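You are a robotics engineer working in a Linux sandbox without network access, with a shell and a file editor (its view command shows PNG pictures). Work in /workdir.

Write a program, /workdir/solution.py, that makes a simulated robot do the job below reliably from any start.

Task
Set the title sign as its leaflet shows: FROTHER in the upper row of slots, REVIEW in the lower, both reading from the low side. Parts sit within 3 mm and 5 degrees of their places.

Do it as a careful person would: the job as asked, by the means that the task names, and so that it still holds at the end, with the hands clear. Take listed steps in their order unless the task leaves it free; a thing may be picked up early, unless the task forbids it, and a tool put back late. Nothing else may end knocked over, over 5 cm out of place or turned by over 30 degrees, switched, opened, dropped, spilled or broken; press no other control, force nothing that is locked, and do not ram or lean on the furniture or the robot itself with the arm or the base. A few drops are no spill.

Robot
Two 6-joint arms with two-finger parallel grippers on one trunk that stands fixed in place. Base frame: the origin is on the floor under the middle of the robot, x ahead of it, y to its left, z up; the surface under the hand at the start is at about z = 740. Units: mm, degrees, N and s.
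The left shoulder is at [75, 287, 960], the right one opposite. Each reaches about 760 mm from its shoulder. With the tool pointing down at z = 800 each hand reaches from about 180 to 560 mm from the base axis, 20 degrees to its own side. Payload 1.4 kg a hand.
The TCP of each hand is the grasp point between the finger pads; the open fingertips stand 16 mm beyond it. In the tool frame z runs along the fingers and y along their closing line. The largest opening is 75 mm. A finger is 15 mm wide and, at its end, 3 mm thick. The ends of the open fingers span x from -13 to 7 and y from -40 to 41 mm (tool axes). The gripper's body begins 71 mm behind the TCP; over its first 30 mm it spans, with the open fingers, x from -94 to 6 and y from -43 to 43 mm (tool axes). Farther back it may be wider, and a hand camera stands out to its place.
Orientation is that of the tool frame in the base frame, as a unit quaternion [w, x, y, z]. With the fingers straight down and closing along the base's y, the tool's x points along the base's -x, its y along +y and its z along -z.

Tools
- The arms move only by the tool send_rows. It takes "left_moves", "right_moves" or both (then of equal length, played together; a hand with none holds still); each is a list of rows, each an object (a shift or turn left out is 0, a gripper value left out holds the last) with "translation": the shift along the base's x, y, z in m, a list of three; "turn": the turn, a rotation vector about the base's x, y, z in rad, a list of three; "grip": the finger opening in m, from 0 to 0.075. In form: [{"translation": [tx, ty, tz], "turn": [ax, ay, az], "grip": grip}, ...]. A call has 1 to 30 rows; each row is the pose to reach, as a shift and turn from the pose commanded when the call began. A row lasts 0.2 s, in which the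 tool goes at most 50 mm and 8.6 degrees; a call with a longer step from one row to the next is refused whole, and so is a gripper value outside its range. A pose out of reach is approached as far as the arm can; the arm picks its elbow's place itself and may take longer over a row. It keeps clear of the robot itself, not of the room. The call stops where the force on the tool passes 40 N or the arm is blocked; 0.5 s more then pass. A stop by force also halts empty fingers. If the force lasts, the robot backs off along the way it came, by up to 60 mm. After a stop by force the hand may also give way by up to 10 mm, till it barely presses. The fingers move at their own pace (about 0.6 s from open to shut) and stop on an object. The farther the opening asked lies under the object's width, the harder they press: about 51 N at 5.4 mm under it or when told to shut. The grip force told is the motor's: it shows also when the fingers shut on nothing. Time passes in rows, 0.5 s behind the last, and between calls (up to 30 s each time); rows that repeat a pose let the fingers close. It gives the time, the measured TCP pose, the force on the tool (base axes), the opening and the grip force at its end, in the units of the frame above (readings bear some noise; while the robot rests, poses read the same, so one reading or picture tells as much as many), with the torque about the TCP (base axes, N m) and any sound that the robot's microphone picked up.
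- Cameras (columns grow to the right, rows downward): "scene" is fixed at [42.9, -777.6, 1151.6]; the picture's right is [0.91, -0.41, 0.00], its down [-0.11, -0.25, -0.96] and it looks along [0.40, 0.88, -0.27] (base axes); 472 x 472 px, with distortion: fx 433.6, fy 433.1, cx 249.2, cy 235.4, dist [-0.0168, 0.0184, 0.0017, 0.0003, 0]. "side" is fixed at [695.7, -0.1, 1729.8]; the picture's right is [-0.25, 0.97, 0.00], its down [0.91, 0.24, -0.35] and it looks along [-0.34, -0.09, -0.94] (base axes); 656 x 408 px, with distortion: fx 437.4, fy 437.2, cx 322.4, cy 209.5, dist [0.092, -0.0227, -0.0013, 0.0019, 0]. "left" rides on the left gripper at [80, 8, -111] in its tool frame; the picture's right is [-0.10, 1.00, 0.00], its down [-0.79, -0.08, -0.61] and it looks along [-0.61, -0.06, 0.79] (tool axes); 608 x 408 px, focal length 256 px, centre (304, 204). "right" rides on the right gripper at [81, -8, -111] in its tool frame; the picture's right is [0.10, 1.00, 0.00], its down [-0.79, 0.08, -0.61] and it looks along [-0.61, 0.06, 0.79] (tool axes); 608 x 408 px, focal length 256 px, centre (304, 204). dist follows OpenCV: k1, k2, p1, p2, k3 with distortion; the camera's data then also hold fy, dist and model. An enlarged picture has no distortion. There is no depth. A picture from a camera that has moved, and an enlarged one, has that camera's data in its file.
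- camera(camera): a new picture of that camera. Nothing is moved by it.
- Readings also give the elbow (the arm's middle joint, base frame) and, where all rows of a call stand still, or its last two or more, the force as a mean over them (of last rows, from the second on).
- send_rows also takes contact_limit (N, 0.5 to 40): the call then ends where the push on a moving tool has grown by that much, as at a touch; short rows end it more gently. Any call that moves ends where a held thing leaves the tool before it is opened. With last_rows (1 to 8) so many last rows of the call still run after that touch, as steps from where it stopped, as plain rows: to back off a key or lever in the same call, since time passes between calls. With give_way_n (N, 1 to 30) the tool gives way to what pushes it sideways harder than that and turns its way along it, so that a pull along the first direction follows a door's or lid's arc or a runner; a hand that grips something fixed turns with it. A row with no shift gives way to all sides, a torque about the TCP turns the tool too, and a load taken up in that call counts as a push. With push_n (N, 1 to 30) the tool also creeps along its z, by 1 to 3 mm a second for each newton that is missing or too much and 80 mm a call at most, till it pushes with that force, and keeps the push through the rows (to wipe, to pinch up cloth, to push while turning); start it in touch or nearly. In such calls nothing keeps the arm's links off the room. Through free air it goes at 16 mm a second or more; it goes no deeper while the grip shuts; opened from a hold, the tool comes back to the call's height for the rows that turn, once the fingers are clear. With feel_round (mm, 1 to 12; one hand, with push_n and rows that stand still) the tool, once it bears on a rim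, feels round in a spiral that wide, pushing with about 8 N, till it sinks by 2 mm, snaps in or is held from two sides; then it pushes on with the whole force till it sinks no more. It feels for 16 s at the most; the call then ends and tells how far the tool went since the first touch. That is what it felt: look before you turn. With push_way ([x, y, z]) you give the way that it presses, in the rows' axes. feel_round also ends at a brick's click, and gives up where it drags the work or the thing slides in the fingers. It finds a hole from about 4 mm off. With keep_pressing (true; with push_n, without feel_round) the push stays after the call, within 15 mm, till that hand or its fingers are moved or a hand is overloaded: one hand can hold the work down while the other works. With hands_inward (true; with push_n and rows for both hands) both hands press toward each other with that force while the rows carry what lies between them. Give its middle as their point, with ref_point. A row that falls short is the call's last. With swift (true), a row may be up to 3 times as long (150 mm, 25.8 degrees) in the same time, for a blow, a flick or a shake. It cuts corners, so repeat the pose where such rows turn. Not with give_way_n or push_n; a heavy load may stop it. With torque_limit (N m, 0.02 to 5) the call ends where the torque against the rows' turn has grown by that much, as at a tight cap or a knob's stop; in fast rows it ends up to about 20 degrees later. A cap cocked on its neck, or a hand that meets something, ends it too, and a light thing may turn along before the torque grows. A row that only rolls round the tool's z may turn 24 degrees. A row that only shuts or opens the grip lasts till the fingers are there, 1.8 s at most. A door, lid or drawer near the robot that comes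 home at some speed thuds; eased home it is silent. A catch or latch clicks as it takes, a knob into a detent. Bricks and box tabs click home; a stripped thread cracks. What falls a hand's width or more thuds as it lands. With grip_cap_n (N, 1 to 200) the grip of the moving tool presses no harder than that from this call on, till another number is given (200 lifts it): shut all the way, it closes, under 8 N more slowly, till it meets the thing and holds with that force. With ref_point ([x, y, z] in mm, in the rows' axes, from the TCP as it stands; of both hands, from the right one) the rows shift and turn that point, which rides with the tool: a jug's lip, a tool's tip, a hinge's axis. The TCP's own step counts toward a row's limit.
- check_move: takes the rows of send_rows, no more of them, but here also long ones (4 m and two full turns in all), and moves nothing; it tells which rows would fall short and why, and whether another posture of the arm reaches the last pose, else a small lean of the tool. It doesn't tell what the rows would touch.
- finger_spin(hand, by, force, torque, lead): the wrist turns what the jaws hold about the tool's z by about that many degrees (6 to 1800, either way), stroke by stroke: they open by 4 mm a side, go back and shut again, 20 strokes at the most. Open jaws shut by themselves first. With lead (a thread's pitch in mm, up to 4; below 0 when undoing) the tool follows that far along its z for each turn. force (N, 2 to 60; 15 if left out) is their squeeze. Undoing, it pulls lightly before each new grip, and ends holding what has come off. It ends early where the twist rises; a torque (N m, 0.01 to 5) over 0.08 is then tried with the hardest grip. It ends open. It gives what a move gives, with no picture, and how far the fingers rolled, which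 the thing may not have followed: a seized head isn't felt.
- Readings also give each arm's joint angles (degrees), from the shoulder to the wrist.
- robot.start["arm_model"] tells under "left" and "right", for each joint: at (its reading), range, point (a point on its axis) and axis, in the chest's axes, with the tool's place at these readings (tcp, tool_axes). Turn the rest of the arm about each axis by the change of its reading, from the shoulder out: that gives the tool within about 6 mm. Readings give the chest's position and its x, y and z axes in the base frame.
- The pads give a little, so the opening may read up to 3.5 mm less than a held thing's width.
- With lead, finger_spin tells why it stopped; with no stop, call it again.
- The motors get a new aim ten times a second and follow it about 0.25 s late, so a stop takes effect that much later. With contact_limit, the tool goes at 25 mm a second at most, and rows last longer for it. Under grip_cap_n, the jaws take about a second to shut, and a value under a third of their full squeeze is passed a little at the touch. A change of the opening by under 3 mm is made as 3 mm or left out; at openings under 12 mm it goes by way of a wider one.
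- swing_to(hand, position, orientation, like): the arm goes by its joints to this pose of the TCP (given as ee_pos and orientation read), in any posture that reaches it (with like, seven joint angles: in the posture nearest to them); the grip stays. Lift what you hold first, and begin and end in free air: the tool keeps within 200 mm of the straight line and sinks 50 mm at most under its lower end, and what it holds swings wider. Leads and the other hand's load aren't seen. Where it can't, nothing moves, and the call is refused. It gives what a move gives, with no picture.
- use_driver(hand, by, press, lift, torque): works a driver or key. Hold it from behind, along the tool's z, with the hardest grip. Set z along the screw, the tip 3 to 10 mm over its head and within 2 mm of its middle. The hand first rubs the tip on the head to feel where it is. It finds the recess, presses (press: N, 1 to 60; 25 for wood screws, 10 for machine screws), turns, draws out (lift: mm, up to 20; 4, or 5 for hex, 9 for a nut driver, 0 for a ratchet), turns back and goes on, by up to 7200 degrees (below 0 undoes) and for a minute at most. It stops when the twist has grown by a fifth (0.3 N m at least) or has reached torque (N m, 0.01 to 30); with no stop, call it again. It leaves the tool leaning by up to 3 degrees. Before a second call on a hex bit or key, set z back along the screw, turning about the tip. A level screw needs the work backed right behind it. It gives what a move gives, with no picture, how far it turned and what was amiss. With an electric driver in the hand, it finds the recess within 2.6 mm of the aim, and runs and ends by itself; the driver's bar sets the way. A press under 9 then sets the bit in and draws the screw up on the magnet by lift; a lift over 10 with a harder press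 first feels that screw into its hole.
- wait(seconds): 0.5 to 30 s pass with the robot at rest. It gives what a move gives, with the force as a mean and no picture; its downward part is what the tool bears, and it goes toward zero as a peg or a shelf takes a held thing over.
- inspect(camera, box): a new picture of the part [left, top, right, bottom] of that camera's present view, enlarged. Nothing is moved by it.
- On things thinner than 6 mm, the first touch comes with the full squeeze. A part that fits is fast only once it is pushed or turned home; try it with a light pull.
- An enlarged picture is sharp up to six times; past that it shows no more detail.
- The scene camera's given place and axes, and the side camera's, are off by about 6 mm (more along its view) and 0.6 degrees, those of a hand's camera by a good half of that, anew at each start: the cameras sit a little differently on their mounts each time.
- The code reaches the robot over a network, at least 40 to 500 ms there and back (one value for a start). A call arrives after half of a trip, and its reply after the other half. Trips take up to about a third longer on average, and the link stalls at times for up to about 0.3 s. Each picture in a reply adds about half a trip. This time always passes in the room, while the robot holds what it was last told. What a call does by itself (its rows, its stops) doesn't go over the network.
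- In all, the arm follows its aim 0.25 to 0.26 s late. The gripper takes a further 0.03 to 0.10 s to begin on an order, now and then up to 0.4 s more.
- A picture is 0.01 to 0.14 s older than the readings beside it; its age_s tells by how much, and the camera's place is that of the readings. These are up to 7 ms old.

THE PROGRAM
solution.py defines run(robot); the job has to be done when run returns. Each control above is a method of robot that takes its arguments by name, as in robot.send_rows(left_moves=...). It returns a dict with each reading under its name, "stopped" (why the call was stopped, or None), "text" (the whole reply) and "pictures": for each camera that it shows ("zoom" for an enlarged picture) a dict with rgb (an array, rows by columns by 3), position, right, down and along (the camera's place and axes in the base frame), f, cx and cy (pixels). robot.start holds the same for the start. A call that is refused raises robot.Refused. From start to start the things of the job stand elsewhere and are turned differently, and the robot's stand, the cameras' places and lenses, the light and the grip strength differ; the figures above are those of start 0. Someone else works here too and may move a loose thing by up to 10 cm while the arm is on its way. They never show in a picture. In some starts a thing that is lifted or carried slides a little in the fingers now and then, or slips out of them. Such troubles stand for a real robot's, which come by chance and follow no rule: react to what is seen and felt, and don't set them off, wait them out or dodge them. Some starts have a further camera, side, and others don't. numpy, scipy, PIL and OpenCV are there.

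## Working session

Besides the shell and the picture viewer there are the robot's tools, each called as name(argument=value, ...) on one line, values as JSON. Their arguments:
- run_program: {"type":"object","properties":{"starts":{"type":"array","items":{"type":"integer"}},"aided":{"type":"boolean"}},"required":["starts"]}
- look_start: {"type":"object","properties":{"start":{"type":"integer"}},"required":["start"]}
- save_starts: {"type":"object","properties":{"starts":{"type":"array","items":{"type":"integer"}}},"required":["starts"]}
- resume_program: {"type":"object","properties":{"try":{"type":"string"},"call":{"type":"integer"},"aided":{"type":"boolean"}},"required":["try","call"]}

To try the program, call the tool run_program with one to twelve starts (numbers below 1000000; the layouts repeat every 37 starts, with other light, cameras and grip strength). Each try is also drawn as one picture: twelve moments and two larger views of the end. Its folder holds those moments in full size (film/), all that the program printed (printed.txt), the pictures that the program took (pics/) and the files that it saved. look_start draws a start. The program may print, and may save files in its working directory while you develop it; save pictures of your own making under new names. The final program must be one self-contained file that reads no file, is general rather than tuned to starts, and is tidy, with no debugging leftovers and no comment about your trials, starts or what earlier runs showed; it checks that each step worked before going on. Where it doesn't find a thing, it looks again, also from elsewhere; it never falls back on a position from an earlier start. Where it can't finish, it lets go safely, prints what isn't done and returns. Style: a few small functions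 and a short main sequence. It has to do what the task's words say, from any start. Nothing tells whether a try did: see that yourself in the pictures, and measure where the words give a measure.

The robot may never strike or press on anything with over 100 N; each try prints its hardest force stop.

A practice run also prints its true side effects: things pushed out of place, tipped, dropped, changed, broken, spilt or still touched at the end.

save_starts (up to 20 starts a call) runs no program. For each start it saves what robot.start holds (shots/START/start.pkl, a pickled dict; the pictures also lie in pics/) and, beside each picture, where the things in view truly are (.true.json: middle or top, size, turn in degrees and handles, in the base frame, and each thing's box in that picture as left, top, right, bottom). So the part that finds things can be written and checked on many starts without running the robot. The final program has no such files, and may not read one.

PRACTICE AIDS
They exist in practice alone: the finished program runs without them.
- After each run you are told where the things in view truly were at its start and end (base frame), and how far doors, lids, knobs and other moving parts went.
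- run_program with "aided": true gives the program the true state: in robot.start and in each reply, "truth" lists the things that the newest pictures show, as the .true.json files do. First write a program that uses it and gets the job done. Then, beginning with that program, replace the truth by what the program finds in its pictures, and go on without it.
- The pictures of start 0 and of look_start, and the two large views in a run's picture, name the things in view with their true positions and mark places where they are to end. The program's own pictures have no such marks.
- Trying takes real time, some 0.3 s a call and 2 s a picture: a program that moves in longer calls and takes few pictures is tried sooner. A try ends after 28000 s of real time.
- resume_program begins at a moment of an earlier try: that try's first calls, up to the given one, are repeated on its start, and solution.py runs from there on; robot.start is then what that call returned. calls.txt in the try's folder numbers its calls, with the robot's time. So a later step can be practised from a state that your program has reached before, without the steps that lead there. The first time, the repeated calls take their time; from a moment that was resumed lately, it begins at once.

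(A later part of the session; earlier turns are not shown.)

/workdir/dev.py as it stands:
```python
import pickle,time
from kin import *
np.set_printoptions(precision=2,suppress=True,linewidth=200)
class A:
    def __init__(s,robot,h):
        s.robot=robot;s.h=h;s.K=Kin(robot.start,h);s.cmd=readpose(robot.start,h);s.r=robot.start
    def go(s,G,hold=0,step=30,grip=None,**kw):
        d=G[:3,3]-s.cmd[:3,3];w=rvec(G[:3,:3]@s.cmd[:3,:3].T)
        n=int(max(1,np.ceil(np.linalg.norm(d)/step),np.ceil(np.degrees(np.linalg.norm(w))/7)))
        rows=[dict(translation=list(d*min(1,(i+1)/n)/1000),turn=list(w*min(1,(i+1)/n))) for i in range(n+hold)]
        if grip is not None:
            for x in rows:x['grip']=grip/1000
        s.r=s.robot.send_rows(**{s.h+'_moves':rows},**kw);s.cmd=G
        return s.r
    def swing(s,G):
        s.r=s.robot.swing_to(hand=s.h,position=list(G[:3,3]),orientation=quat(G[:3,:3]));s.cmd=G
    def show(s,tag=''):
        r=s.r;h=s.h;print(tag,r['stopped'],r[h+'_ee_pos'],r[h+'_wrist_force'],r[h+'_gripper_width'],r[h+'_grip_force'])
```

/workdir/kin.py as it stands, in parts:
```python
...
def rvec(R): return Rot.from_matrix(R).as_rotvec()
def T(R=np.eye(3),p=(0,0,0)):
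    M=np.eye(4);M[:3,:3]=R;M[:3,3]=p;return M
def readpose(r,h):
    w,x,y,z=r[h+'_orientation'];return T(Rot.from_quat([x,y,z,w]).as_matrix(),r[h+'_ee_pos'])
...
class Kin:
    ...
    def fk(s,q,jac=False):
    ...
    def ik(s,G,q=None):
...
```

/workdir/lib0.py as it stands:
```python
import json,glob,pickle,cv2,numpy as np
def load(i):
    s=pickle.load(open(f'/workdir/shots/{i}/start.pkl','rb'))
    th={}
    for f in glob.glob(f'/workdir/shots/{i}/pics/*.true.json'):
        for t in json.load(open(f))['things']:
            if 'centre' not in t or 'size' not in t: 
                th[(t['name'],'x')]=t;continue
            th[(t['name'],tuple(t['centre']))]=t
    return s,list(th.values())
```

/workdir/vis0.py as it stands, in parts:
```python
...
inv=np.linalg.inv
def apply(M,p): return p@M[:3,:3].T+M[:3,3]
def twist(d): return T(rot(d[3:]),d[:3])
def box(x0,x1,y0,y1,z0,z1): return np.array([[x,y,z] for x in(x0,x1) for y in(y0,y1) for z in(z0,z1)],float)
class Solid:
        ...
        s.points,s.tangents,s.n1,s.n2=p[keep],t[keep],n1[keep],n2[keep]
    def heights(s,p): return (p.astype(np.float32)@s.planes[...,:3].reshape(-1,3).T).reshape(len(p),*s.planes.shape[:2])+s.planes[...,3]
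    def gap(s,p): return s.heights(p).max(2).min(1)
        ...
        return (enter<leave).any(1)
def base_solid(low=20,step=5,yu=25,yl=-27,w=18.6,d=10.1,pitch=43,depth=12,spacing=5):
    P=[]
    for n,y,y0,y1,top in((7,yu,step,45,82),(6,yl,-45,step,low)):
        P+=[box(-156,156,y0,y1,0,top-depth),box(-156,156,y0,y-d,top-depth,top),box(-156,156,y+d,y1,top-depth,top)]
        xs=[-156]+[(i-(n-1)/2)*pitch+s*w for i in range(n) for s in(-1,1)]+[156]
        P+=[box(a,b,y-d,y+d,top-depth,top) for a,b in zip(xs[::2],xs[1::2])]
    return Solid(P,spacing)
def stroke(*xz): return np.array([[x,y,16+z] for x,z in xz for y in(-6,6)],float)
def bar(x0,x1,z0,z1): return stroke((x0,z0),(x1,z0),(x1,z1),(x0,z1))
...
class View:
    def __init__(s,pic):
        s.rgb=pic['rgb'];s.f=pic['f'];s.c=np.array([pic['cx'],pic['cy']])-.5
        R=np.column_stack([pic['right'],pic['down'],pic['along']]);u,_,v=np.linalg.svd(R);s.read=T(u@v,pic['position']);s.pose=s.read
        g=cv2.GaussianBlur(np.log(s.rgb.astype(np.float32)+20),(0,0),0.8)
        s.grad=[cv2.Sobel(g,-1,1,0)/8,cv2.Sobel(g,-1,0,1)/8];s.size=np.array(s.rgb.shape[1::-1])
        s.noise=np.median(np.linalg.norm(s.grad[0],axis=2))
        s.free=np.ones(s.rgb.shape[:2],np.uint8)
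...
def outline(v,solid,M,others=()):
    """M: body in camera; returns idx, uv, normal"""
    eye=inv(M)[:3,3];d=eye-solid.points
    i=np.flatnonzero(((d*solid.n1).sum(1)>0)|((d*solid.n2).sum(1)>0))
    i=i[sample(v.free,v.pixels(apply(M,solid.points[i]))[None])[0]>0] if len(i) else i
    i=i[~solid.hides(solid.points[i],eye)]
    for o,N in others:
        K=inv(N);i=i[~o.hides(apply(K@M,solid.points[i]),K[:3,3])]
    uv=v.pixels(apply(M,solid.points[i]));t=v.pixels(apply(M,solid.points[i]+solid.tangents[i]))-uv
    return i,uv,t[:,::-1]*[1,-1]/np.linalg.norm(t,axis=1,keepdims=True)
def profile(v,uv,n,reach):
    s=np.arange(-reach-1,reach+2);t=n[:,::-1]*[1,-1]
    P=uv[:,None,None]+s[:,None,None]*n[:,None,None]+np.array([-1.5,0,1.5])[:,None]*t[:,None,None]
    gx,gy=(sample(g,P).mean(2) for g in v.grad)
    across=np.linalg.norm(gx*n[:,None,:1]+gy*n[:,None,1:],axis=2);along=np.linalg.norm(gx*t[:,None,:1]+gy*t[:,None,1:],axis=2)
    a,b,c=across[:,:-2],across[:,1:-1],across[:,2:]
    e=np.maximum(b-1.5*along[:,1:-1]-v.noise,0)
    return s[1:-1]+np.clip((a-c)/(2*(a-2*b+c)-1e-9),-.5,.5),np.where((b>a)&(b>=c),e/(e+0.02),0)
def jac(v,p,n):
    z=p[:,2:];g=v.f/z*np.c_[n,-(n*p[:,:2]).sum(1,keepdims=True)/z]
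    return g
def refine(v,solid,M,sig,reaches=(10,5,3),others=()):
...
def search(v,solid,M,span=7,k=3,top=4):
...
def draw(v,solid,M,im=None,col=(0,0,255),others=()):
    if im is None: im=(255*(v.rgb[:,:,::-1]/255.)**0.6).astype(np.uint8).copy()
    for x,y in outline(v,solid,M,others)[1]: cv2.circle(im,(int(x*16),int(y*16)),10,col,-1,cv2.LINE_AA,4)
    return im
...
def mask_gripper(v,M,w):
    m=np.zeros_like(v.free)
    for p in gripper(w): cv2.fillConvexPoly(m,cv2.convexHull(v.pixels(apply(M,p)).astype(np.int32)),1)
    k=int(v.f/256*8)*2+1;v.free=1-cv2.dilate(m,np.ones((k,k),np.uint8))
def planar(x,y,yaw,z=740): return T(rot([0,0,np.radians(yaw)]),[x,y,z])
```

View /workdir/v/a.jpg

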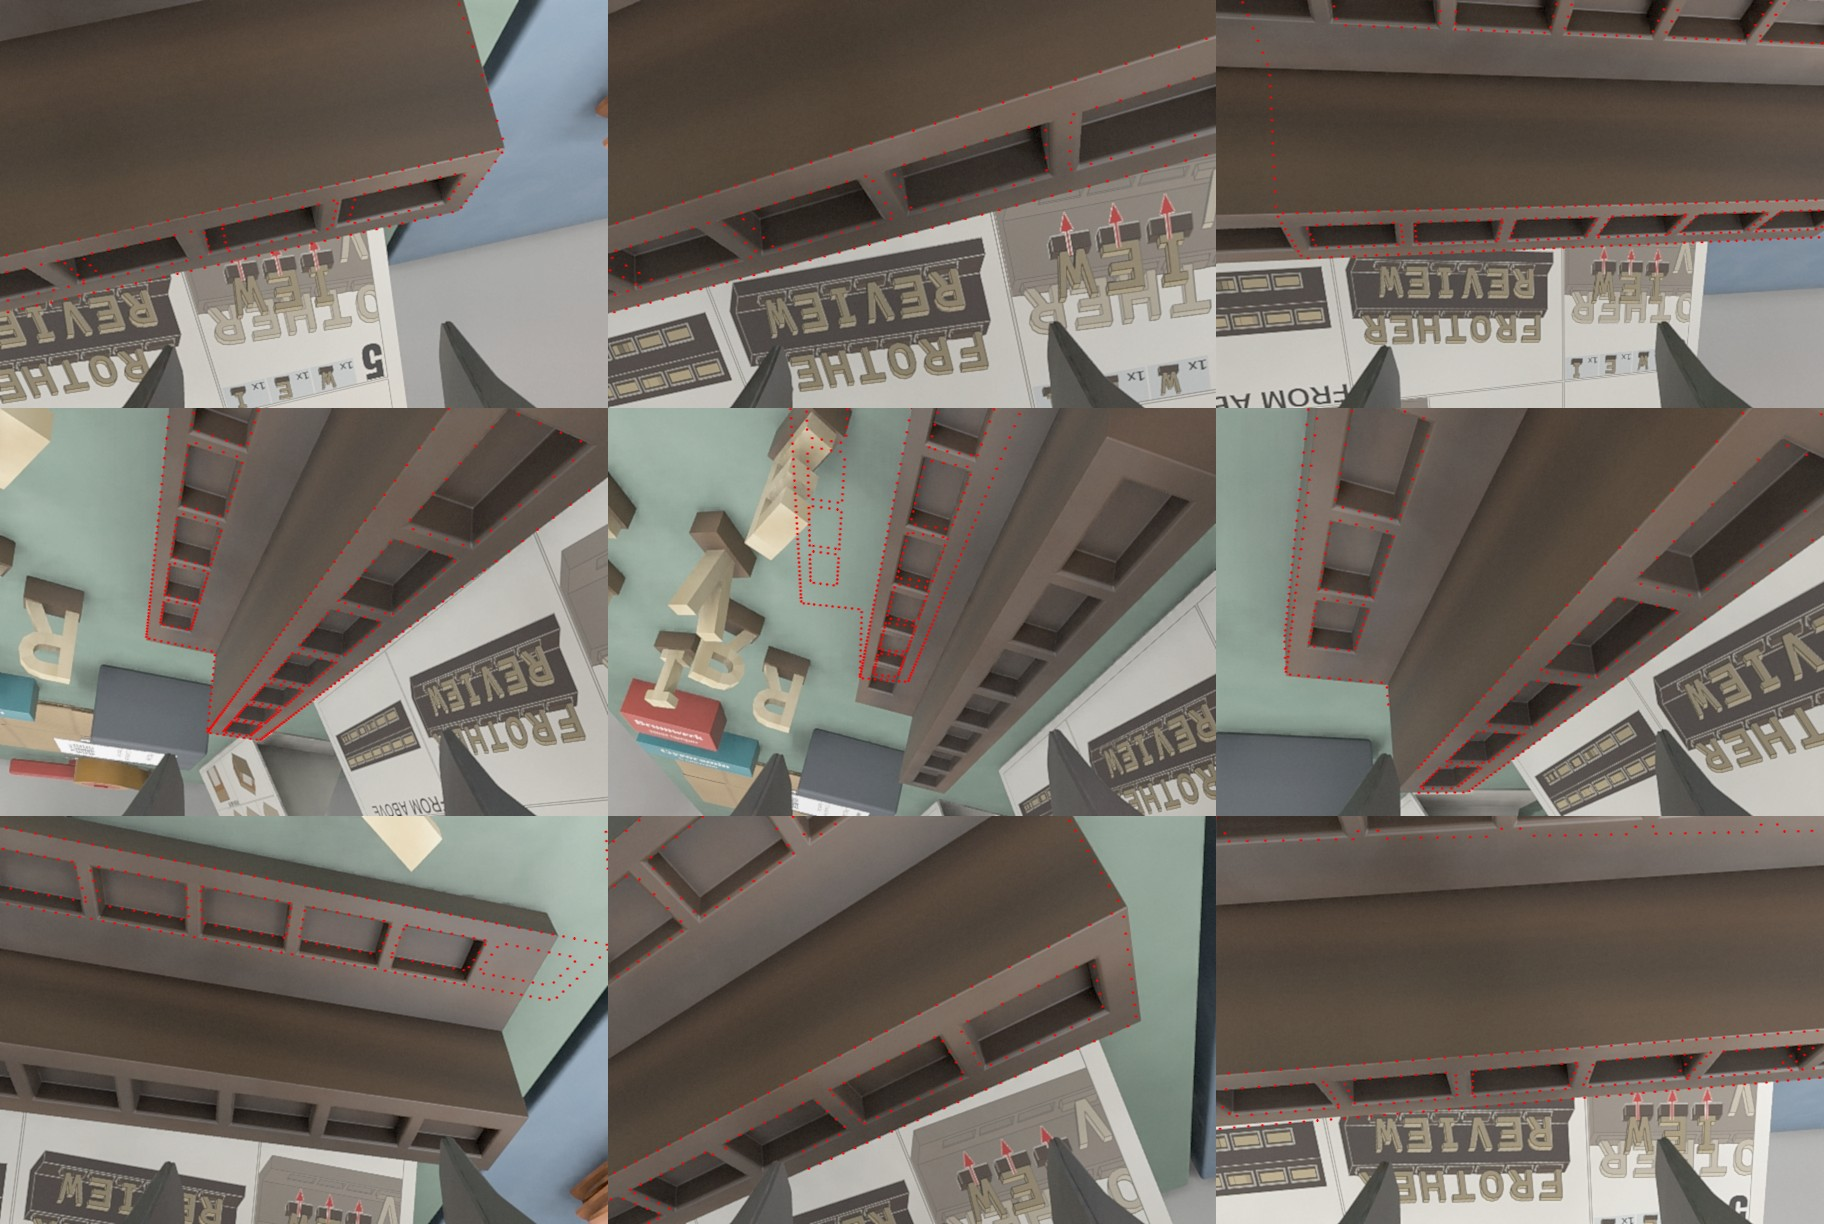

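```bash
cd /workdir; cat > t5.py <<'E'
import pickle,sys,time
from vis0 import *
from kin import *
from scipy.optimize import least_squares
np.set_printoptions(precision=2,suppress=True,linewidth=200)
B=base_solid()
def err(A,B_):
    return np.r_[A[:3,3]-B_[:3,3],np.degrees(rvec(A[:3,:3]@B_[:3,:3].T))]
out={}
for s in (0,9,10):
    D=pickle.load(open(f'runs/006_start{s}/z.pkl','rb'));t=[t for t in D['start']['truth'] if 'base' in t['name']][0];BP=planar(*t['centre'][:2],t['yaw'])
    for h in('left','right'):
        K=Kin(D['start'],h);O=[o for o in D['out'] if o['tag']=='hand' and o['cam']==h];Z=[o for o in D['out'] if o['tag']=='handzoom' and o['cam']==h];V=[];VZ=[]
        for L,src in((V,O),(VZ,Z)):
          for o in src:
            v=View(o['pic']);P=readpose(o['r'],h);v.mount=inv(P)@v.read;mask_gripper(v,inv(v.mount),75);v.q=K.ik(P,np.radians(o['r'][h+'_joint angles'])[J])[0];L.append(v)
        for v in V:
            M,q,n=max((refine(v,B,M,[30,30,30,.1,.1,.1]) for M in search(v,B,inv(v.read)@BP,span=10,k=2,top=8)),key=lambda x:x[1]*x[2]**.5);v.pose=BP@inv(M);v.qual=q
        def pred(x,v): return twist(np.r_[x[12:14],0,0,0,np.radians(x[14])])@K.fk(v.q+np.radians(x[:6]))@v.mount@twist(np.r_[x[6:9],np.radians(x[9:12])])
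        sg=np.r_[[3]*6,[3]*3,[.4]*3,.4,.4,.3];x=np.zeros(15)
        for it in range(3):
            x=least_squares(lambda x:np.concatenate([err(v.pose,pred(x,v))/[2,2,2,.5,.5,.5] for v in V]+[x/sg]),x,loss='cauchy').x
            for v,z in zip(V,VZ):
                M,v.qual,n=refine(v,B,inv(pred(x,v))@BP,[8,8,8,.03,.03,.03],(10,6,4,3,3));v.pose=BP@inv(M)
                M,z.qual,n=refine(z,B,M,[8,8,8,.03,.03,.03],(4,3,3));z.pose=BP@inv(M)
        print(s,h,x)
        Es=np.array([err(v.pose@inv(v.mount),pred(x,v)@inv(v.mount)) for v in V]);print(' rms',Es.std(0),'zoom-full',np.array([err(z.pose@inv(v.mount),v.pose@inv(v.mount)) for v,z in zip(V,VZ)]).std(0),'qual',np.mean([v.qual for v in V]))
        if s==0 and h=='left':
            for v,e in zip(V,Es): print('   %.2f'%v.qual,e,np.degrees(K.ik(v.pose@inv(v.mount@twist(np.r_[x[6:9],np.radians(x[9:12])])),v.q)[0]-v.q),np.degrees(v.q).round())
            cv2.imwrite('v/a.jpg',np.vstack([np.hstack([draw(v,B,inv(v.pose)@BP) for v in V[j*3:j*3+3]]) for j in range(2)]),[1,90])
        out[s,h]=(K,BP,[(v.q,v.pose,v.mount,z.pose,o['cmd']) for v,z,o in zip(V,VZ,O)])
pickle.dump(out,open('cal.pkl','wb'))
E
OMP_NUM_THREADS=1 python3 t5.py
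```

```text
0 left [-3.46  0.19  1.12  3.61 -0.57 -2.14  0.33 -2.28  2.85  0.03 -0.5  -0.15  0.02  0.   -2.74]
 rms [2.2  2.67 3.22 0.66 0.68 0.58] zoom-full [0.93 1.7  1.15 0.33 0.52 0.39] qual 0.6507625798007626
   0.63 [ 3.74  0.4  -0.35 -0.41 -0.32 -0.58] [-1.72  3.24 -3.74  4.2  -1.69 -3.49] [ 33.  39.  85.  13. 124.  25.]
   0.70 [ 1.03  1.31 -0.56 -0.14  0.09 -0.03] [-1.47  4.97 -7.75  7.54 -1.18 -2.68] [ 33.  55.  56.  26. 108.  17.]
   0.67 [-3.12  1.56 -5.11  0.17 -0.6   0.29] [-1.31  4.38 -5.49  5.35 -0.15 -2.76] [ 48.  59.  36.  60. 131.  57.]
   0.74 [-0.33  0.37  3.69 -0.04 -0.22  0.14] [-0.81  3.42 -5.33  6.58 -0.53 -2.09] [ 16.  43.  71.  32.  53. -35.]
   0.28 [ 3.73 -4.01 -8.11  0.02  1.82  0.05] [-0.56  2.36  0.36  1.99 -0.93 -1.56] [ 15.  61.  25.  76.  55. -50.]
   0.71 [ 3.3  -0.35  0.46  0.3  -0.07 -0.04] [-1.3   4.85 -7.66  7.99 -0.7  -2.83] [ 32.  49.  69.  20.  77. -21.]
   0.24 [-4.55  8.92 -5.7  -2.6  -1.39 -2.09] [-2.48 -4.08 11.18 -5.2  -3.43 -5.22] [ 31.  58.  29.  69. 102.  47.]
   0.77 [-1.88 -0.3   0.03 -0.07  0.19  0.03] [ -1.01   6.36 -10.7    9.38  -0.8   -2.32] [ 27.  57.  46.  47. 100.   4.]
   0.69 [ 0.55  1.03 -2.68 -0.06  0.31 -0.21] [-1.65  4.33 -5.93  6.26 -1.36 -3.13] [ 40.  51.  60.  34. 120.  39.]
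   0.78 [-0.53 -0.55  3.34  0.19  0.2   0.19] [-0.83  4.73 -7.55  7.99 -0.44 -2.12] [22. 41. 63. 43. 77. -4.]
   0.75 [ 0.51 -0.16  0.63 -0.09  0.06  0.59] [ -1.25   6.39 -10.58   9.17  -0.65  -2.03] [ 32.  52.  50.  54. 115.  60.]
   0.62 [-0.91 -1.94 -1.62  0.03 -0.71 -0.51] [-1.01  2.81 -2.26  3.65 -0.89 -2.98] [ 31.  31. 100.  -3. 100.  10.]
   0.63 [-1.   -1.88 -1.42  0.02 -0.95 -0.35] [-0.9   2.71 -1.74  3.05 -0.66 -2.84] [ 29.  25. 110.  -9.  97.   1.]
   0.71 [ 0.35  1.15  2.96 -0.04 -0.08  0.07] [-1.01  2.93 -4.09  6.11 -0.72 -2.34] [ 18.  34.  92.  10.  58. -28.]
   0.70 [ 0.54  2.45 -0.42  0.19  0.06 -0.23] [-1.52  3.24 -4.34  6.25 -1.24 -2.94] [ 32.  43.  81.   3.  85. -10.]
   0.80 [-0.49 -0.96  2.29  0.39  0.34  0.31] [-0.74  4.8  -7.23  7.78 -0.24 -1.97] [ 22.  38.  66.  48.  81. -19.]
0 right [ 0.93 -0.68  0.97 -1.82 -0.33 -1.66  2.6  -4.12  6.87  0.36  0.01 -0.1  -0.03  0.01 -1.  ]
 rms [0.94 1.1  1.46 0.23 0.29 0.3 ] zoom-full [0.76 0.61 0.51 0.18 0.4  0.27] qual 0.7419427116682806
9 left [-1.69 -0.77  1.74  1.81  3.    1.01 -2.27 -1.74  6.84  0.25 -0.18 -0.08  0.02  0.01 -2.21]
 rms [3.78 3.66 2.84 0.86 1.07 0.57] zoom-full [1.53 1.03 1.13 0.25 0.55 0.35] qual 0.5081835320789618
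9 right [ 3.23 -0.92  0.82 -3.77  1.38 -0.06  2.74 -1.03  1.89  0.3  -0.01 -0.08 -0.02  0.04 -2.88]
 rms [1.47 2.04 2.85 0.63 0.5  0.31] zoom-full [0.91 0.73 0.79 0.19 0.34 0.21] qual 0.7174282308573459
10 left [ 0.28 -0.67  1.34 -1.09  0.91  1.2  -3.87 -1.9   2.61 -0.19 -0.47 -0.11 -0.    0.    0.01]
 rms [1.04 0.93 1.68 0.15 0.35 0.42] zoom-full [1.05 0.62 0.51 0.19 0.43 0.26] qual 0.6679940883225508
10 right [-1.74  0.6   0.36  0.71 -2.58 -1.25 -0.63 -1.44 -1.95  0.3   0.15  0.12  0.05 -0.01  0.18]
 rms [1.2  1.22 1.35 0.19 0.46 0.37] zoom-full [0.94 0.52 0.41 0.22 0.31 0.21] qual 0.6620151194539508
```

```bash
cd /workdir; cat > t6.py <<'E'
import pickle,sys,time
from vis0 import *
from kin import *
np.set_printoptions(precision=2,suppress=True,linewidth=200)
cal=pickle.load(open('cal.pkl','rb'));V=[]
for s in (0,9,10):
    D=pickle.load(open(f'runs/006_start{s}/z.pkl','rb'))
    for h in('left','right'):
        K,BP,L=cal[s,h];Z=[o for o in D['out'] if o['tag']=='handzoom' and o['cam']==h]
        for o,l in zip(Z,L):
            v=View(o['pic']);mask_gripper(v,inv(l[2]),75);v.M=inv(l[3])@BP;V.append(v)
par=dict(low=20,step=5,yu=25,yl=-27,w=18.6,d=10.1,pitch=43)
for it in range(3):
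    B=base_solid(**par);dB=[]
    for k in par:
        B2=base_solid(**{**par,k:par[k]+1e-3});
        from scipy.spatial import cKDTree
        j=cKDTree(B2.points).query(B.points)[1];dd=(B2.points[j]-B.points)/1e-3;dd[np.linalg.norm(dd,axis=1)>5]=0;dB.append(dd)
    dB=np.stack(dB,-1);H=np.zeros((8,8));b=np.zeros(8);allr=[]
    for v in V:
        v.M,q,n=refine(v,B,v.M,[8,8,8,.03,.03,.03],(6,4,3))
        if q<.55 or n<200: continue
        i,uv,nn=outline(v,B,v.M);off,st=profile(v,uv,nn,4);w=st*np.exp(-.5*(off/2)**2);r=off[np.arange(len(i)),w.argmax(1)];w=w.max(1)
        p=B.points[i];g=jac(v,apply(v.M,p),nn)@v.M[:3,:3];Jp=np.c_[g,np.cross(p,g)];Jg=np.c_[np.einsum('nk,nkp->np',g,dB[i]),(nn*(uv-v.c)).sum(1)/100]
        sw=np.sqrt(w)[:,None];Jp*=sw;Jg*=sw;Q=np.linalg.qr(Jp)[0];Jg-=Q@(Q.T@Jg);H+=Jg.T@Jg;b+=Jg.T@(r*sw[:,0])
        allr.append(np.c_[p,B.n1[i],B.n2[i],r*((g*(B.n1[i]+B.n2[i])).sum(1))/np.abs((g*(B.n1[i]+B.n2[i])).sum(1))/np.linalg.norm(g,axis=1),w])
    print('with f',np.linalg.solve(H,b));d=np.linalg.solve(H[:7,:7],b[:7]);par={k:round(x+e,2) for (k,x),e in zip(par.items(),d)};print(par,len(allr))
A=np.vstack(allr);A=A[A[:,-1]>.3];key=np.c_[(A[:,3:6]+A[:,6:9]).round(),A[:,2].round()*(np.abs(A[:,5]+A[:,8])>.5),(np.abs(A[:,0])>155)+2*((np.abs(A[:,1])>44)|(np.abs(A[:,1]-5)<1))]
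for k in np.unique(key,axis=0):
    m=(key==k).all(1)
    if m.sum()>60: print(k,m.sum(),np.percentile(A[m,-2],[25,50,75]))
ims=[cv2.resize((255*(V[i].rgb[y:y+136,x:x+200,::-1]/160.).clip(0,1)**0.7).astype(np.uint8),None,fx=3,fy=3,interpolation=cv2.INTER_CUBIC) for i,x,y in((1,270,90),(3,400,20),(6,330,60))]
cv2.imwrite('v/a.jpg',np.hstack(ims))
E
OMP_NUM_THREADS=1 python3 t6.py
```

```text
with f [ 1.04 -0.05 -0.2  -0.33 -0.25 -0.22 -0.05 -0.09]
{'low': np.float64(21.05), 'step': np.float64(4.95), 'yu': np.float64(24.8), 'yl': np.float64(-27.33), 'w': np.float64(18.35), 'd': np.float64(9.88), 'pitch': np.float64(42.95)} 63
with f [ 0.37 -0.11 -0.28 -0.12 -0.16 -0.18  0.02 -0.2 ]
{'low': np.float64(21.43), 'step': np.float64(4.85), 'yu': np.float64(24.53), 'yl': np.float64(-27.46), 'w': np.float64(18.19), 'd': np.float64(9.7), 'pitch': np.float64(42.97)} 65
with f [ 0.13 -0.06 -0.18 -0.06 -0.12 -0.12  0.02 -0.27]
{'low': np.float64(21.59), 'step': np.float64(4.8), 'yu': np.float64(24.36), 'yl': np.float64(-27.52), 'w': np.float64(18.08), 'd': np.float64(9.58), 'pitch': np.float64(42.99)} 65
[-1. -1.  0.  0.  3.] 254 [-0.31 -0.15 -0.02]
[-1. -0.  1. 21.  0.] 550 [-0.27 -0.1   0.04]
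[-1. -0.  1. 21.  1.] 167 [0.24 0.31 0.39]
[-1. -0.  1. 82.  0.] 1348 [-0.36 -0.04  0.17]
[-1. -0.  1. 82.  1.] 164 [-0.01  0.09  0.26]
[-1.  1. -0.  0.  3.] 67 [-0.08 -0.01  0.08]
[ 0. -1. -1.  0.  2.] 593 [-0.37 -0.26 -0.14]
[ 0. -1.  1. 21.  0.] 1126 [-0.23 -0.07  0.02]
[ 0. -1.  1. 21.  2.] 971 [0.03 0.13 0.23]
[ 0. -1.  1. 82.  0.] 2656 [-0.45 -0.28 -0.11]
[ 0. -1.  1. 82.  2.] 2901 [-0.07 -0.02  0.01]
[ 0.  1.  1. 21.  0.] 788 [-0.46 -0.08  0.11]
[ 0.  1.  1. 82.  0.] 2528 [0.02 0.09 0.2 ]
[ 0.  1.  1. 82.  2.] 3065 [-0.04  0.07  0.16]
[ 1. -1.  0.  0.  3.] 336 [-0.18 -0.09  0.03]
[ 1. -0.  1. 21.  0.] 540 [-0.09  0.06  0.26]
[ 1. -0.  1. 21.  1.] 200 [0.38 0.5  0.67]
[ 1. -0.  1. 82.  0.] 1352 [-0.19  0.08  0.31]
[ 1. -0.  1. 82.  1.] 195 [0.03 0.12 0.29]
```

View /workdir/v/a.jpg

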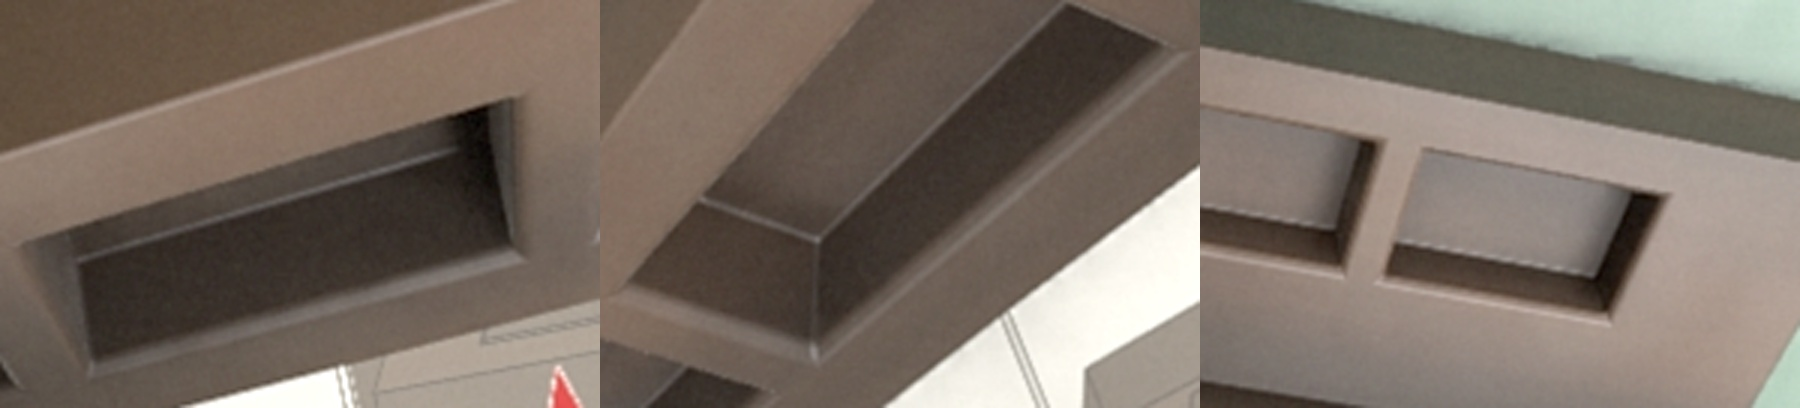

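```bash
cd /workdir; python3 - <<'E'
s=open('vis0.py').read()
a=s.index('def base_solid');b=s.index('def stroke')
s=s[:a]+'''def base_solid(low=22,step=5,yu=25,yl=-27,w=18.2,d=9.7,pitch=43,c=1.5,depth=12,spacing=5):
    P=[]
    def wall(x0,x1,y0,y1,top,cut): 
        return np.vstack([box(x0,x1,y0,y1,top-depth,top-c),box(*(np.array([x0,x1,y0,y1])+c*np.array(cut)),top,top)])
    for n,y,y0,y1,top in((7,yu,step,45,82),(6,yl,-45,step,low)):
        xs=[-156]+[(i-(n-1)/2)*pitch+s*w for i in range(n) for s in(-1,1)]+[156]
        P+=[box(-156,156,y0,y1,0,top-depth),wall(-156,156,y0,y-d,top,(0,0,0,-1)),wall(-156,156,y+d,y1,top,(0,0,1,0))]
        P+=[wall(a,b,y0,y1,top,(a>-156,-1*(b<156),0,0)) for a,b in zip(xs[::2],xs[1::2])]
    return Solid(P,spacing)
'''+s[b:]
s=s.replace("i=np.flatnonzero(((d*solid.n1).sum(1)>0)|((d*solid.n2).sum(1)>0))","f1,f2=(d*solid.n1).sum(1)>0,(d*solid.n2).sum(1)>0\n    i=np.flatnonzero((f1!=f2)|f1&solid.crease)")
s=s.replace("    def heights(s,p)","        s.crease=((s.n1*s.n2).sum(1)<.8)&(np.minimum(s.n1[:,2],s.n2[:,2])<.5)\n        i=np.unique(s.points.round(1),axis=0,return_index=True)[1]\n    def heights(s,p)")
s=s.replace("g=cv2.GaussianBlur(np.log(s.rgb.astype(np.float32)+20),(0,0),0.8)","g=cv2.GaussianBlur(s.rgb.astype(np.float32),(0,0),0.8);lum=cv2.blur(g.mean(2),(21,21))[...,None]+20")
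s=s.replace("s.grad=[cv2.Sobel(g,-1,1,0)/8,cv2.Sobel(g,-1,0,1)/8]","s.grad=[cv2.Sobel(g,-1,1,0)/8/lum,cv2.Sobel(g,-1,0,1)/8/lum]")
open('vis0.py','w').write(s)
s=open('t6.py').read()
s=s.replace("low=20,step=5,yu=25,yl=-27,w=18.6,d=10.1,pitch=43","low=22,step=5,yu=25,yl=-27,w=18.2,d=9.7,c=1.5").replace("k:round(x+e,2)","k:float(round(x+e,2))").replace("(A[:,3:6]+A[:,6:9]).round()","(A[:,3:6]+A[:,6:9]).round(1)")
open('t6.py','w').write(s)
E
OMP_NUM_THREADS=1 python3 t5.py | grep -v '^   ';OMP_NUM_THREADS=1 python3 t6.py
```

```text
0 left [-3.25  1.62 -1.13  4.94 -0.99 -2.17  0.27 -0.85  3.4  -0.03 -0.6  -0.14  0.02  0.01 -2.23]
 rms [1.75 2.38 2.84 0.36 0.61 0.45] zoom-full [1.68 0.71 0.45 0.3  0.99 0.3 ] qual 0.6538381830686982
0 right [ 0.2  -0.14  0.42 -1.24 -0.71 -1.48  1.17 -3.61  5.44 -0.05  0.05 -0.04 -0.05 -0.01 -0.28]
 rms [1.18 1.2  1.   0.2  0.21 0.43] zoom-full [0.73 0.52 0.58 0.18 0.4  0.28] qual 0.7492972128520455
9 left [-1.35  0.6  -0.36  2.9   2.43  0.99 -0.87  0.06  7.23  0.23 -0.06 -0.03  0.02  0.01 -1.76]
 rms [4.77 2.25 3.15 0.54 1.15 0.54] zoom-full [1.16 0.57 0.84 0.44 0.37 0.58] qual 0.5246478259065833
9 right [ 2.86  0.17 -0.22 -3.18  0.66 -0.05  1.67  1.28  0.6  -0.08 -0.17 -0.23 -0.02  0.04 -2.71]
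 rms [1.53 1.87 2.57 0.44 0.4  0.18] zoom-full [1.   0.58 0.81 0.23 0.53 0.25] qual 0.7004026711258136
10 left [ 0.02  0.11  0.31 -0.44  0.4   1.14 -3.94 -0.95  2.69 -0.31 -0.48 -0.11  0.01 -0.01 -0.04]
 rms [0.69 0.86 0.64 0.17 0.18 0.39] zoom-full [1.38 0.52 0.91 0.14 0.72 0.26] qual 0.6955983852920707
10 right [-2.15  1.24 -0.5   1.53 -2.89 -1.19 -1.   -1.71 -2.05  0.01  0.21  0.19  0.06 -0.03  0.53]
 rms [0.85 1.37 0.8  0.17 0.27 0.49] zoom-full [0.84 0.45 0.55 0.09 0.56 0.27] qual 0.6947170755270736
with f [-0.06  0.22  0.25 -0.03  0.02  0.06 -0.61 -0.06]
{'low': 21.95, 'step': 5.22, 'yu': 25.25, 'yl': -27.03, 'w': 18.22, 'd': 9.76, 'c': 0.89} 69
with f [ 0.02 -0.13  0.03 -0.04  0.01 -0.05 -0.15 -0.05]
{'low': 21.97, 'step': 5.1, 'yu': 25.28, 'yl': -27.08, 'w': 18.23, 'd': 9.71, 'c': 0.74} 72
with f [ 0.01 -0.01  0.    0.01 -0.   -0.01 -0.02 -0.03]
{'low': 21.98, 'step': 5.1, 'yu': 25.29, 'yl': -27.07, 'w': 18.23, 'd': 9.7, 'c': 0.72} 72
[-1.7 -0.   0.7 21.   0. ] 455 [-0.08  0.06  0.17]
[-1.7 -0.   0.7 81.   0. ] 1156 [-0.14  0.04  0.21]
[-1. -1.  0.  0.  3.] 342 [-0.2  -0.08  0.03]
[-1. -0.  1. 22.  1.] 247 [-0.18 -0.1  -0.04]
[-1.  0.  1. 82.  1.] 266 [-0.08  0.03  0.1 ]
[-1.  1. -0.  0.  3.] 73 [-0.03 -0.01  0.03]
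[-0.7  0.   1.7 22.   0. ] 77 [-0.3  -0.08  0.07]
[-0.7  0.   1.7 82.   0. ] 251 [-0.11  0.03  0.09]
[ 0.  -1.7  0.7 21.   0. ] 1162 [-0.3  -0.09  0.  ]
[ 0.  -1.7  0.7 81.   0. ] 2822 [-0.    0.07  0.14]
[ 0. -1. -1.  0.  2.] 598 [-0.42 -0.29 -0.18]
[ 0. -1.  1. 22.  2.] 1238 [0.01 0.09 0.18]
[ 0. -1.  1. 82.  2.] 3546 [-0.09 -0.05 -0.  ]
[ 0.   0.7  1.7 82.   0. ] 1866 [0.07 0.13 0.21]
[ 0.  1.  1. 82.  2.] 3746 [-0.09 -0.03  0.02]
[ 0.   1.7  0.7 21.   0. ] 783 [-0.62 -0.36 -0.02]
[ 0.   1.7  0.7 81.   0. ] 859 [-0.05  0.03  0.1 ]
[ 0.7  0.   1.7 22.   0. ] 148 [0.05 0.12 0.2 ]
[ 0.7  0.   1.7 82.   0. ] 423 [0.13 0.23 0.31]
[ 1. -1.  0.  0.  3.] 475 [-0.11 -0.05  0.03]
[ 1. -0.  1. 22.  1.] 331 [-0.03  0.03  0.2 ]
[ 1. -0.  1. 82.  1.] 354 [-0.08  0.03  0.09]
[ 1.7 -0.   0.7 21.   0. ] 346 [-0.53 -0.31 -0.05]
[ 1.7 -0.   0.7 81.   0. ] 1013 [-0.31 -0.    0.2 ]
```

```bash
cd /workdir; mkdir -p src; python3 - <<'E'
from lib0 import *
from kin import *
np.set_printoptions(precision=2,suppress=True,linewidth=200)
L=[];M=[]
for i in range(26):
    s,th=load(i);c=s['pictures']['scene']
    if i<26: print(i,c['position'].round(),round(c['f']),c['rgb'].shape[:2],[(round(s['pictures'][h]['f']),'dist' in s['pictures'][h],s['pictures'][h]['rgb'].shape[1]) for h in('left','right')],end=' | ' if i%2==0 else '\n')
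    for h in('left','right'):
        K=Kin(s,h);p=K.pt;ax=K.ax
        Y=p[5]+ax[5]*((p[4]-p[5])@ax[5]);tY=np.linalg.inv(K.M)@np.r_[Y,1]
        f=p[3]-p[2];L.append([*p[0][:2]*[1,np.sign(p[0][1])],np.linalg.norm((p[1]-p[0])[:2]),p[1][2],np.linalg.norm(p[2]-p[1]),np.linalg.norm(f),np.degrees(K.at[1]+K.at[2]-np.arccos(f[2]/np.linalg.norm(f))),np.linalg.norm(Y-p[3]),*tY[:3]])
        c=s['pictures'][h];m=np.linalg.inv(readpose(s,h))@T(np.column_stack([c['right'],c['down'],c['along']]),c['position']);M.append(np.r_[m[:3,3],m[:3,2]*100])
L=np.array(L);print(L.mean(0),L.std(0));M=np.array(M);print(M[::2].mean(0),M[::2].std(0),M[1::2].mean(0),M[1::2].std(0))
E
```

```text
0 [  43. -778. 1152.] 434 (472, 472) [(256, False, 608), (256, False, 608)] | 1 [ 370.  743. 1120.] 415 (472, 472) [(256, False, 608), (256, False, 608)]
2 [ 165. -905. 1168.] 512 (472, 472) [(256, False, 608), (256, False, 608)] | 3 [ 335. -849. 1261.] 406 (472, 472) [(256, False, 608), (256, False, 608)]
4 [  24. -778. 1258.] 470 (472, 472) [(256, False, 608), (256, False, 608)] | 5 [ 365. -939. 1202.] 440 (472, 472) [(256, False, 608), (256, False, 608)]
6 [ 195. -836. 1273.] 522 (472, 472) [(256, False, 608), (256, False, 608)] | 7 [ 183.  590. 1231.] 464 (472, 472) [(256, False, 608), (256, False, 608)]
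8 [ -84. -763. 1233.] 593 (472, 472) [(256, False, 608), (256, False, 608)] | 9 [  81. 1064. 1136.] 644 (472, 472) [(256, False, 608), (256, False, 608)]
10 [ 177. -835. 1190.] 454 (472, 472) [(256, False, 608), (256, False, 608)] | 11 [ 185.  653. 1192.] 510 (472, 472) [(256, False, 608), (256, False, 608)]
12 [ 168. -976. 1134.] 554 (472, 472) [(256, False, 608), (256, False, 608)] | 13 [ 321. -839. 1167.] 495 (472, 472) [(256, False, 608), (256, False, 608)]
14 [ 284. -836. 1220.] 516 (472, 472) [(256, False, 608), (256, False, 608)] | 15 [  80. 1033. 1204.] 616 (472, 472) [(256, False, 608), (256, False, 608)]
16 [  -90. -1044.  1182.] 644 (472, 472) [(256, False, 608), (256, False, 608)] | 17 [ 297. 1020. 1328.] 598 (472, 472) [(256, False, 608), (256, False, 608)]
18 [ 254. -897. 1206.] 518 (472, 472) [(256, False, 608), (256, False, 608)] | 19 [ 262. -949. 1227.] 423 (472, 472) [(256, False, 608), (256, False, 608)]
20 [ 224.  625. 1157.] 426 (472, 472) [(256, False, 608), (256, False, 608)] | 21 [  51. 1084. 1279.] 644 (472, 472) [(256, False, 608), (256, False, 608)]
22 [ 134.  572. 1108.] 501 (472, 472) [(256, False, 608), (256, False, 608)] | 23 [ -82.  958. 1176.] 644 (472, 472) [(256, False, 608), (256, False, 608)]
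24 [ 124.  800. 1172.] 644 (472, 472) [(256, False, 608), (256, False, 608)] | 25 [ 381. -950. 1283.] 443 (472, 472) [(256, False, 608), (256, False, 608)]
[  60.02  300.     20.01  960.    264.    252.23   13.76   74.    -44.      0.   -166.29] [0.11 0.1  0.03 0.09 0.03 0.04 0.01 0.04 0.04 0.04 0.04]
[  80.43    7.84 -111.45  -60.95   -5.9    79.06] [0.18 0.26 0.17 0.08 0.11 0.06] [  80.41   -8.02 -111.19  -60.93    6.02   79.07] [0.44 0.35 0.22 0.1  0.09 0.07]
```

```bash
cd /workdir; df -h . | tail -1; du -sh runs; cat > src/a_arm.py <<'E'
"""Sets the title sign: FROTHER in the upper row of slots, REVIEW in the lower.

Poses are 4 x 4 matrices in mm. A letter's frame has x along its reading direction, y toward its
back and z up from its sole; the sign base's frame is laid out the same way.
"""
import itertools

import cv2
import numpy as np
from numpy.linalg import inv, norm
from scipy import ndimage
from scipy.optimize import least_squares
from scipy.spatial import ConvexHull
from scipy.spatial.transform import Rotation

TABLE = 740.0


class Trouble(Exception):
    """A step could not be done or did not work."""


# ---------------------------------------------------------------- poses

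def shift(x=0.0, y=0.0, z=0.0):
    pose = np.eye(4)
    pose[:3, 3] = x, y, z
    return pose


def twist(six):
    """The pose of a shift (mm) and a rotation vector (rad)."""
    pose = shift(*six[:3])
    pose[:3, :3] = cv2.Rodrigues(np.array(six[3:], float))[0]
    return pose


def untwist(pose):
    return np.r_[pose[:3, 3], Rotation.from_matrix(pose[:3, :3]).as_rotvec()]


def turn(x=0.0, y=0.0, z=0.0):
    return twist(np.radians([0, 0, 0, x, y, z]))


def standing(x, y, yaw):
    return shift(x, y, TABLE) @ turn(z=yaw)


def heading(pose):
    return np.degrees(np.arctan2(pose[1, 0], pose[0, 0]))


def apply(pose, points):
    return points @ np.swapaxes(pose[..., :3, :3], -1, -2) + pose[..., None, :3, 3]


def blend(a, b, parts):
    """The poses on the straight way from a (left out) to b."""
    step = untwist(inv(a) @ b)
    return [a @ twist(step * (i + 1) / parts) for i in range(parts)]


def pointing(position, azimuth, tilt):
    """A tool pose that points `tilt` degrees off straight down, toward `azimuth`."""
    return shift(*position) @ turn(z=azimuth) @ turn(y=180 - tilt)


# ---------------------------------------------------------------- kinematics
# Joints, in degrees: pan, shoulder, elbow bend, wrist pitch, wrist yaw, roll.

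UPPER_ARM, FOREARM, WRIST, CRANK, SHOULDER_OUT = 264.0, 252.2, 74.0, 13.76, 20.0
WRIST_TO_TCP = np.array([44.0, 0.0, 166.3])
LOWEST = np.array([-120, -45, 0, -88, -88, -118])
HIGHEST = np.array([120, 118, 150, 88, 88, 118])


def forward(shoulder, q):
    upper, fore, hand = np.radians(np.cumsum([q[1], q[2], q[3] + CRANK]))
    out, up = np.array([UPPER_ARM, FOREARM, WRIST]) @ [[np.sin(a), np.cos(a)] for a in (upper, fore, hand)]
    wrist = shift(*shoulder) @ turn(z=q[0]) @ shift(SHOULDER_OUT + out, 0, up)
    return wrist @ turn(y=np.degrees(hand)) @ turn(x=q[4]) @ turn(z=q[5]) @ shift(*WRIST_TO_TCP)


def inverse(shoulder, poses):
    """Joints for one pose or a stack of them; the elbow bend is negative out of reach."""
    axes = poses[..., :3, :3]
    x, y, z = np.moveaxis(poses[..., :3, 3] - axes @ WRIST_TO_TCP - shoulder, -1, 0)
    pan = np.arctan2(y, x)
    cos, sin = np.cos(pan)[..., None], np.sin(pan)[..., None]
    out, across = cos * axes[..., 0, :] + sin * axes[..., 1, :], cos * axes[..., 1, :] - sin * axes[..., 0, :]
    hand = np.arctan2(out[..., 2], axes[..., 2, 2]) % (2 * np.pi)
    r, h = np.hypot(x, y) - SHOULDER_OUT - WRIST * np.sin(hand), z - WRIST * np.cos(hand)
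    cos_bend = (r * r + h * h - UPPER_ARM ** 2 - FOREARM ** 2) / (2 * UPPER_ARM * FOREARM)
    bend = np.arccos(np.clip(cos_bend, -1, 1))
    upper = np.arctan2(r, h) - np.arctan2(FOREARM * np.sin(bend), UPPER_ARM + FOREARM * np.cos(bend))
    q = [pan, upper, bend - np.sqrt(2 * np.maximum(cos_bend - 1, 0)), hand - upper - bend - np.radians(CRANK),
         -np.arcsin(np.clip(across[..., 2], -1, 1)), np.arctan2(across[..., 0], across[..., 1])]
    return np.degrees(np.stack(q, -1))


def slack(q):
    """Degrees left before a joint's end, a straight elbow or a folded wrist."""
    keep_off = np.array([0, 0, 16, 0, 12, 0])
    return np.minimum(q - LOWEST - keep_off, HIGHEST - keep_off - q).min(-1)

E
cat > src/dev_survey.py <<'E'
import pickle
class Arm:
    def __init__(self, robot, name):
        self.robot, self.name, self.reading = robot, name, robot.start
        self.side = 1 if name == "left" else -1
        self.shoulder = np.array([60.0, 300.0 * self.side, 0.0]) + robot.start["chest position"]
        self.aim = self.joints()
    def read_pose(self):
        w, x, y, z = self.reading[self.name + "_orientation"]
        return twist(np.r_[self.reading[self.name + "_ee_pos"], Rotation.from_quat([x, y, z, w]).as_rotvec()])
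    def joints(self): return inverse(self.shoulder, self.read_pose())
    def drive(self, path, grip=None, speed=42, hold=0):
        points=[]
        for a,b in zip([self.aim,*path],path):
            fine=[forward(self.shoulder,a+(b-a)*t) for t in np.linspace(0,1,9)]
            steps=np.array([untwist(inv(p)@n) for p,n in zip(fine,fine[1:])])
            n=int(np.ceil(8*max(norm(steps[:,:3],axis=1).max()/speed,np.degrees(norm(steps[:,3:],axis=1).max())/8,0.01)))
            points+=[a+(b-a)*(i+1)/n for i in range(n)]
        points+=points[-1:]*hold
        for i in range(0,len(points),30):
            start=forward(self.shoulder,self.aim);rows=[]
            for q in points[i:i+30]:
                p=forward(self.shoulder,q)
                rows.append(dict(translation=list((p-start)[:3,3]/1000),turn=list(untwist(p@inv(start))[3:])))
                if grip is not None: rows[-1]['grip']=grip/1000
            self.reading=self.robot.send_rows(**{self.name+'_moves':rows});self.aim=q
        if self.reading['stopped']: print('STOP',self.reading['stopped'])
def mosaic(robot,cam,box,nx,ny):
    x0,y0,x1,y1=box;w=(x1-x0)/nx;h=(y1-y0)/ny
    pics=[robot.inspect(camera=cam,box=[int(x0+i*w),int(y0+j*h),int(x0+(i+1)*w),int(y0+(j+1)*h)])['pictures']['zoom'] for j in range(ny) for i in range(nx)]
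    for p in pics: p['rgb']=cv2.imencode('.jpg',p['rgb'],[1,98,cv2.IMWRITE_JPEG_SAMPLING_FACTOR,cv2.IMWRITE_JPEG_SAMPLING_FACTOR_444])[1]
    return pics
def view_pose(arm,target,az,el,dist):
    best=None
    for daz,dl,dd in sorted(itertools.product((0,-10,10,-20,20,-30,30),(0,8,-8,16),(0,-50,50,-100,-150)),key=lambda d:abs(d[0])+1.5*abs(d[1])+abs(d[2])/5):
        P=pointing(target,az+daz,90-el-dl-17)@turn(y=-17)@shift(0,0,-dist-dd)@turn(y=17)@shift(-80,0,111)
        q=inverse(arm.shoulder,P)
        if slack(q)>8 and P[2,3]>915 and q[2]<125 and abs(q[0])<75: return q,(daz,dl,dd)
    return None,None
def run(robot):
    arms=[Arm(robot,h) for h in('left','right')];out=[]
    b=[t for t in robot.start['truth'] if 'sign base' in t['name']][0];bc=np.array(b['centre'])
    for a in arms:
        a.park=inverse(a.shoulder,pointing([380,360*a.side,1090],10*a.side,40));a.drive([a.park],grip=0)
    out.append(dict(tag='scene',pics=mosaic(robot,'scene',[0,0,472,472],1,1)+mosaic(robot,'scene',[0,158,472,472],3,2)))
    for a in arms:
        for k,(dx,az,el,dist) in enumerate([(-130,0,52,420),(-130,30,36,400),(-130,55,52,420),(-130,85,38,380),(20,85,50,330),(10,45,38,300),(0,10,45,300)]):
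            q,d=view_pose(a,bc+[dx,0,-10],-az*a.side,el,dist)
            if q is None: print('none',a.name,k);continue
            a.drive([q],hold=1)
            out.append(dict(tag='hand',k=k,d=d,name=a.name,pics=mosaic(robot,a.name,[0,0,608,204],2,1),pose=a.read_pose(),aim=a.aim,w=a.reading[a.name+'_gripper_width']))
            if k==0:
                for g in(75,40,12):
                    a.drive([q],grip=g,hold=3)
                    out.append(dict(tag='fingers',name=a.name,pics=mosaic(robot,a.name,[182,150,426,313],1,1),pose=a.read_pose(),w=a.reading[a.name+'_gripper_width']))
                a.drive([q],grip=0,hold=2)
        a.drive([a.park])
    st=dict(robot.start);st['pictures']={k:{**v,'rgb':None} for k,v in st['pictures'].items()}
    pickle.dump(dict(out=out,start=st),open('z.pkl','wb'))
E
cat src/a_arm.py src/dev_survey.py > solution.py; python3 - <<'E'
from solution import *
from lib0 import load
np.set_printoptions(precision=1,suppress=True,linewidth=200)
class R: pass
for i in (0,15,13,25):
    s,th=load(i);r=R();r.start=s;bc=np.array([t for t in th if 'sign base' in t['name']][0]['centre'])
    for h in('left','right'):
        a=Arm(r,h);print(h,a.aim,s[h+'_joint angles'],np.abs(forward(a.shoulder,a.aim)-a.read_pose()).max())
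        if i==0:print(inverse(a.shoulder,pointing([380,360*a.side,1090],10*a.side,40)))
        print([view_pose(a,bc+[dx,0,-10],-az*a.side,el,dist)[1] for dx,az,el,dist in [(-130,0,52,420),(-130,30,36,400),(-130,55,52,420),(-130,85,38,380),(20,85,50,330),(10,45,38,300),(0,10,45,300)]])
E
```

```text
/dev/vda        252G  1.9G   80G   3% /
341M	runs
left [-41.   11.3  69.1  85.1  -0.1 -40.9] [41.1, 11.2, 0.0, 82.9, 85.1, 90.1, 40.9] 5.684341886080802e-14
[ 10.8 -11.6  82.2  55.6   0.5   0.6]
[(0, 0, 0), (0, 0, 0), (0, 0, 0), (0, 0, 0), (10, -8, 0), (0, 0, 50), (0, 0, 0)]
right [27.7  9.8 79.3 77.2 -0.3 27.6] [27.7, 9.7, 0.0, 93.2, 77.1, 89.8, 27.6] 5.684341886080802e-14
[-10.8 -11.6  82.2  55.6  -0.5  -0.6]
[(0, 0, 0), (0, 0, 0), (0, 0, 0), (0, 0, 0), (-10, -8, 0), (0, 0, 50), (0, 0, 0)]
left [-16.6  13.9  73.9  78.4   0.4 -16.5] [16.6, 13.9, 0.0, 87.7, 78.3, 89.6, 16.5] 5.684341886080802e-14
[(0, 0, 0), (0, 0, 0), (0, 0, 0), (0, 0, -50), None, (0, 0, 50), (-10, 0, 50)]
right [-24.9   5.7  84.2  76.    0.5 -24.6] [-24.9, 5.8, 0.0, 98.0, 76.0, 90.5, -24.6] 5.684341886080802e-14
[(10, -8, 0), (0, 0, 0), (0, -8, 0), (-10, 0, 0), None, (0, -8, 50), (10, -8, 50)]
left [-31.1  15.4  72.3  78.4   0.4 -30.8] [31.1, 15.3, 0.0, 86.1, 78.4, 89.7, 30.9] 9.947598300641403e-14
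[(0, 0, -50), (0, 0, 0), (0, 0, 0), (0, 0, 0), (10, 0, 0), (0, 0, 50), (0, 0, 0)]
right [33.  19.1 67.5 79.4 -0.5 32.9] [33.0, 19.1, 0.0, 81.2, 79.3, 89.5, 32.9] 8.526512829121202e-14
[(0, 0, 0), (0, 0, 0), (0, 0, 0), (0, 0, 0), (0, 0, 0), (0, 0, 50), (0, 0, 0)]
left [-47.8  24.6  59.5  81.9  -0.3 -47.7] [47.8, 24.7, 0.0, 73.0, 82.0, 90.3, 47.7] 1.1368683772161603e-13
[None, (0, 0, 0), (0, -8, 50), (10, 0, 0), None, None, None]
right [12.3  8.9 69.6 87.5 -0.4 12.2] [12.2, 8.9, 0.0, 83.4, 87.5, 89.5, 12.1] 2.842170943040401e-14
[(0, 0, 0), (0, 0, 0), (0, 0, -50), (-10, 0, -50), None, (0, 0, 50), (0, 0, 0)]
```

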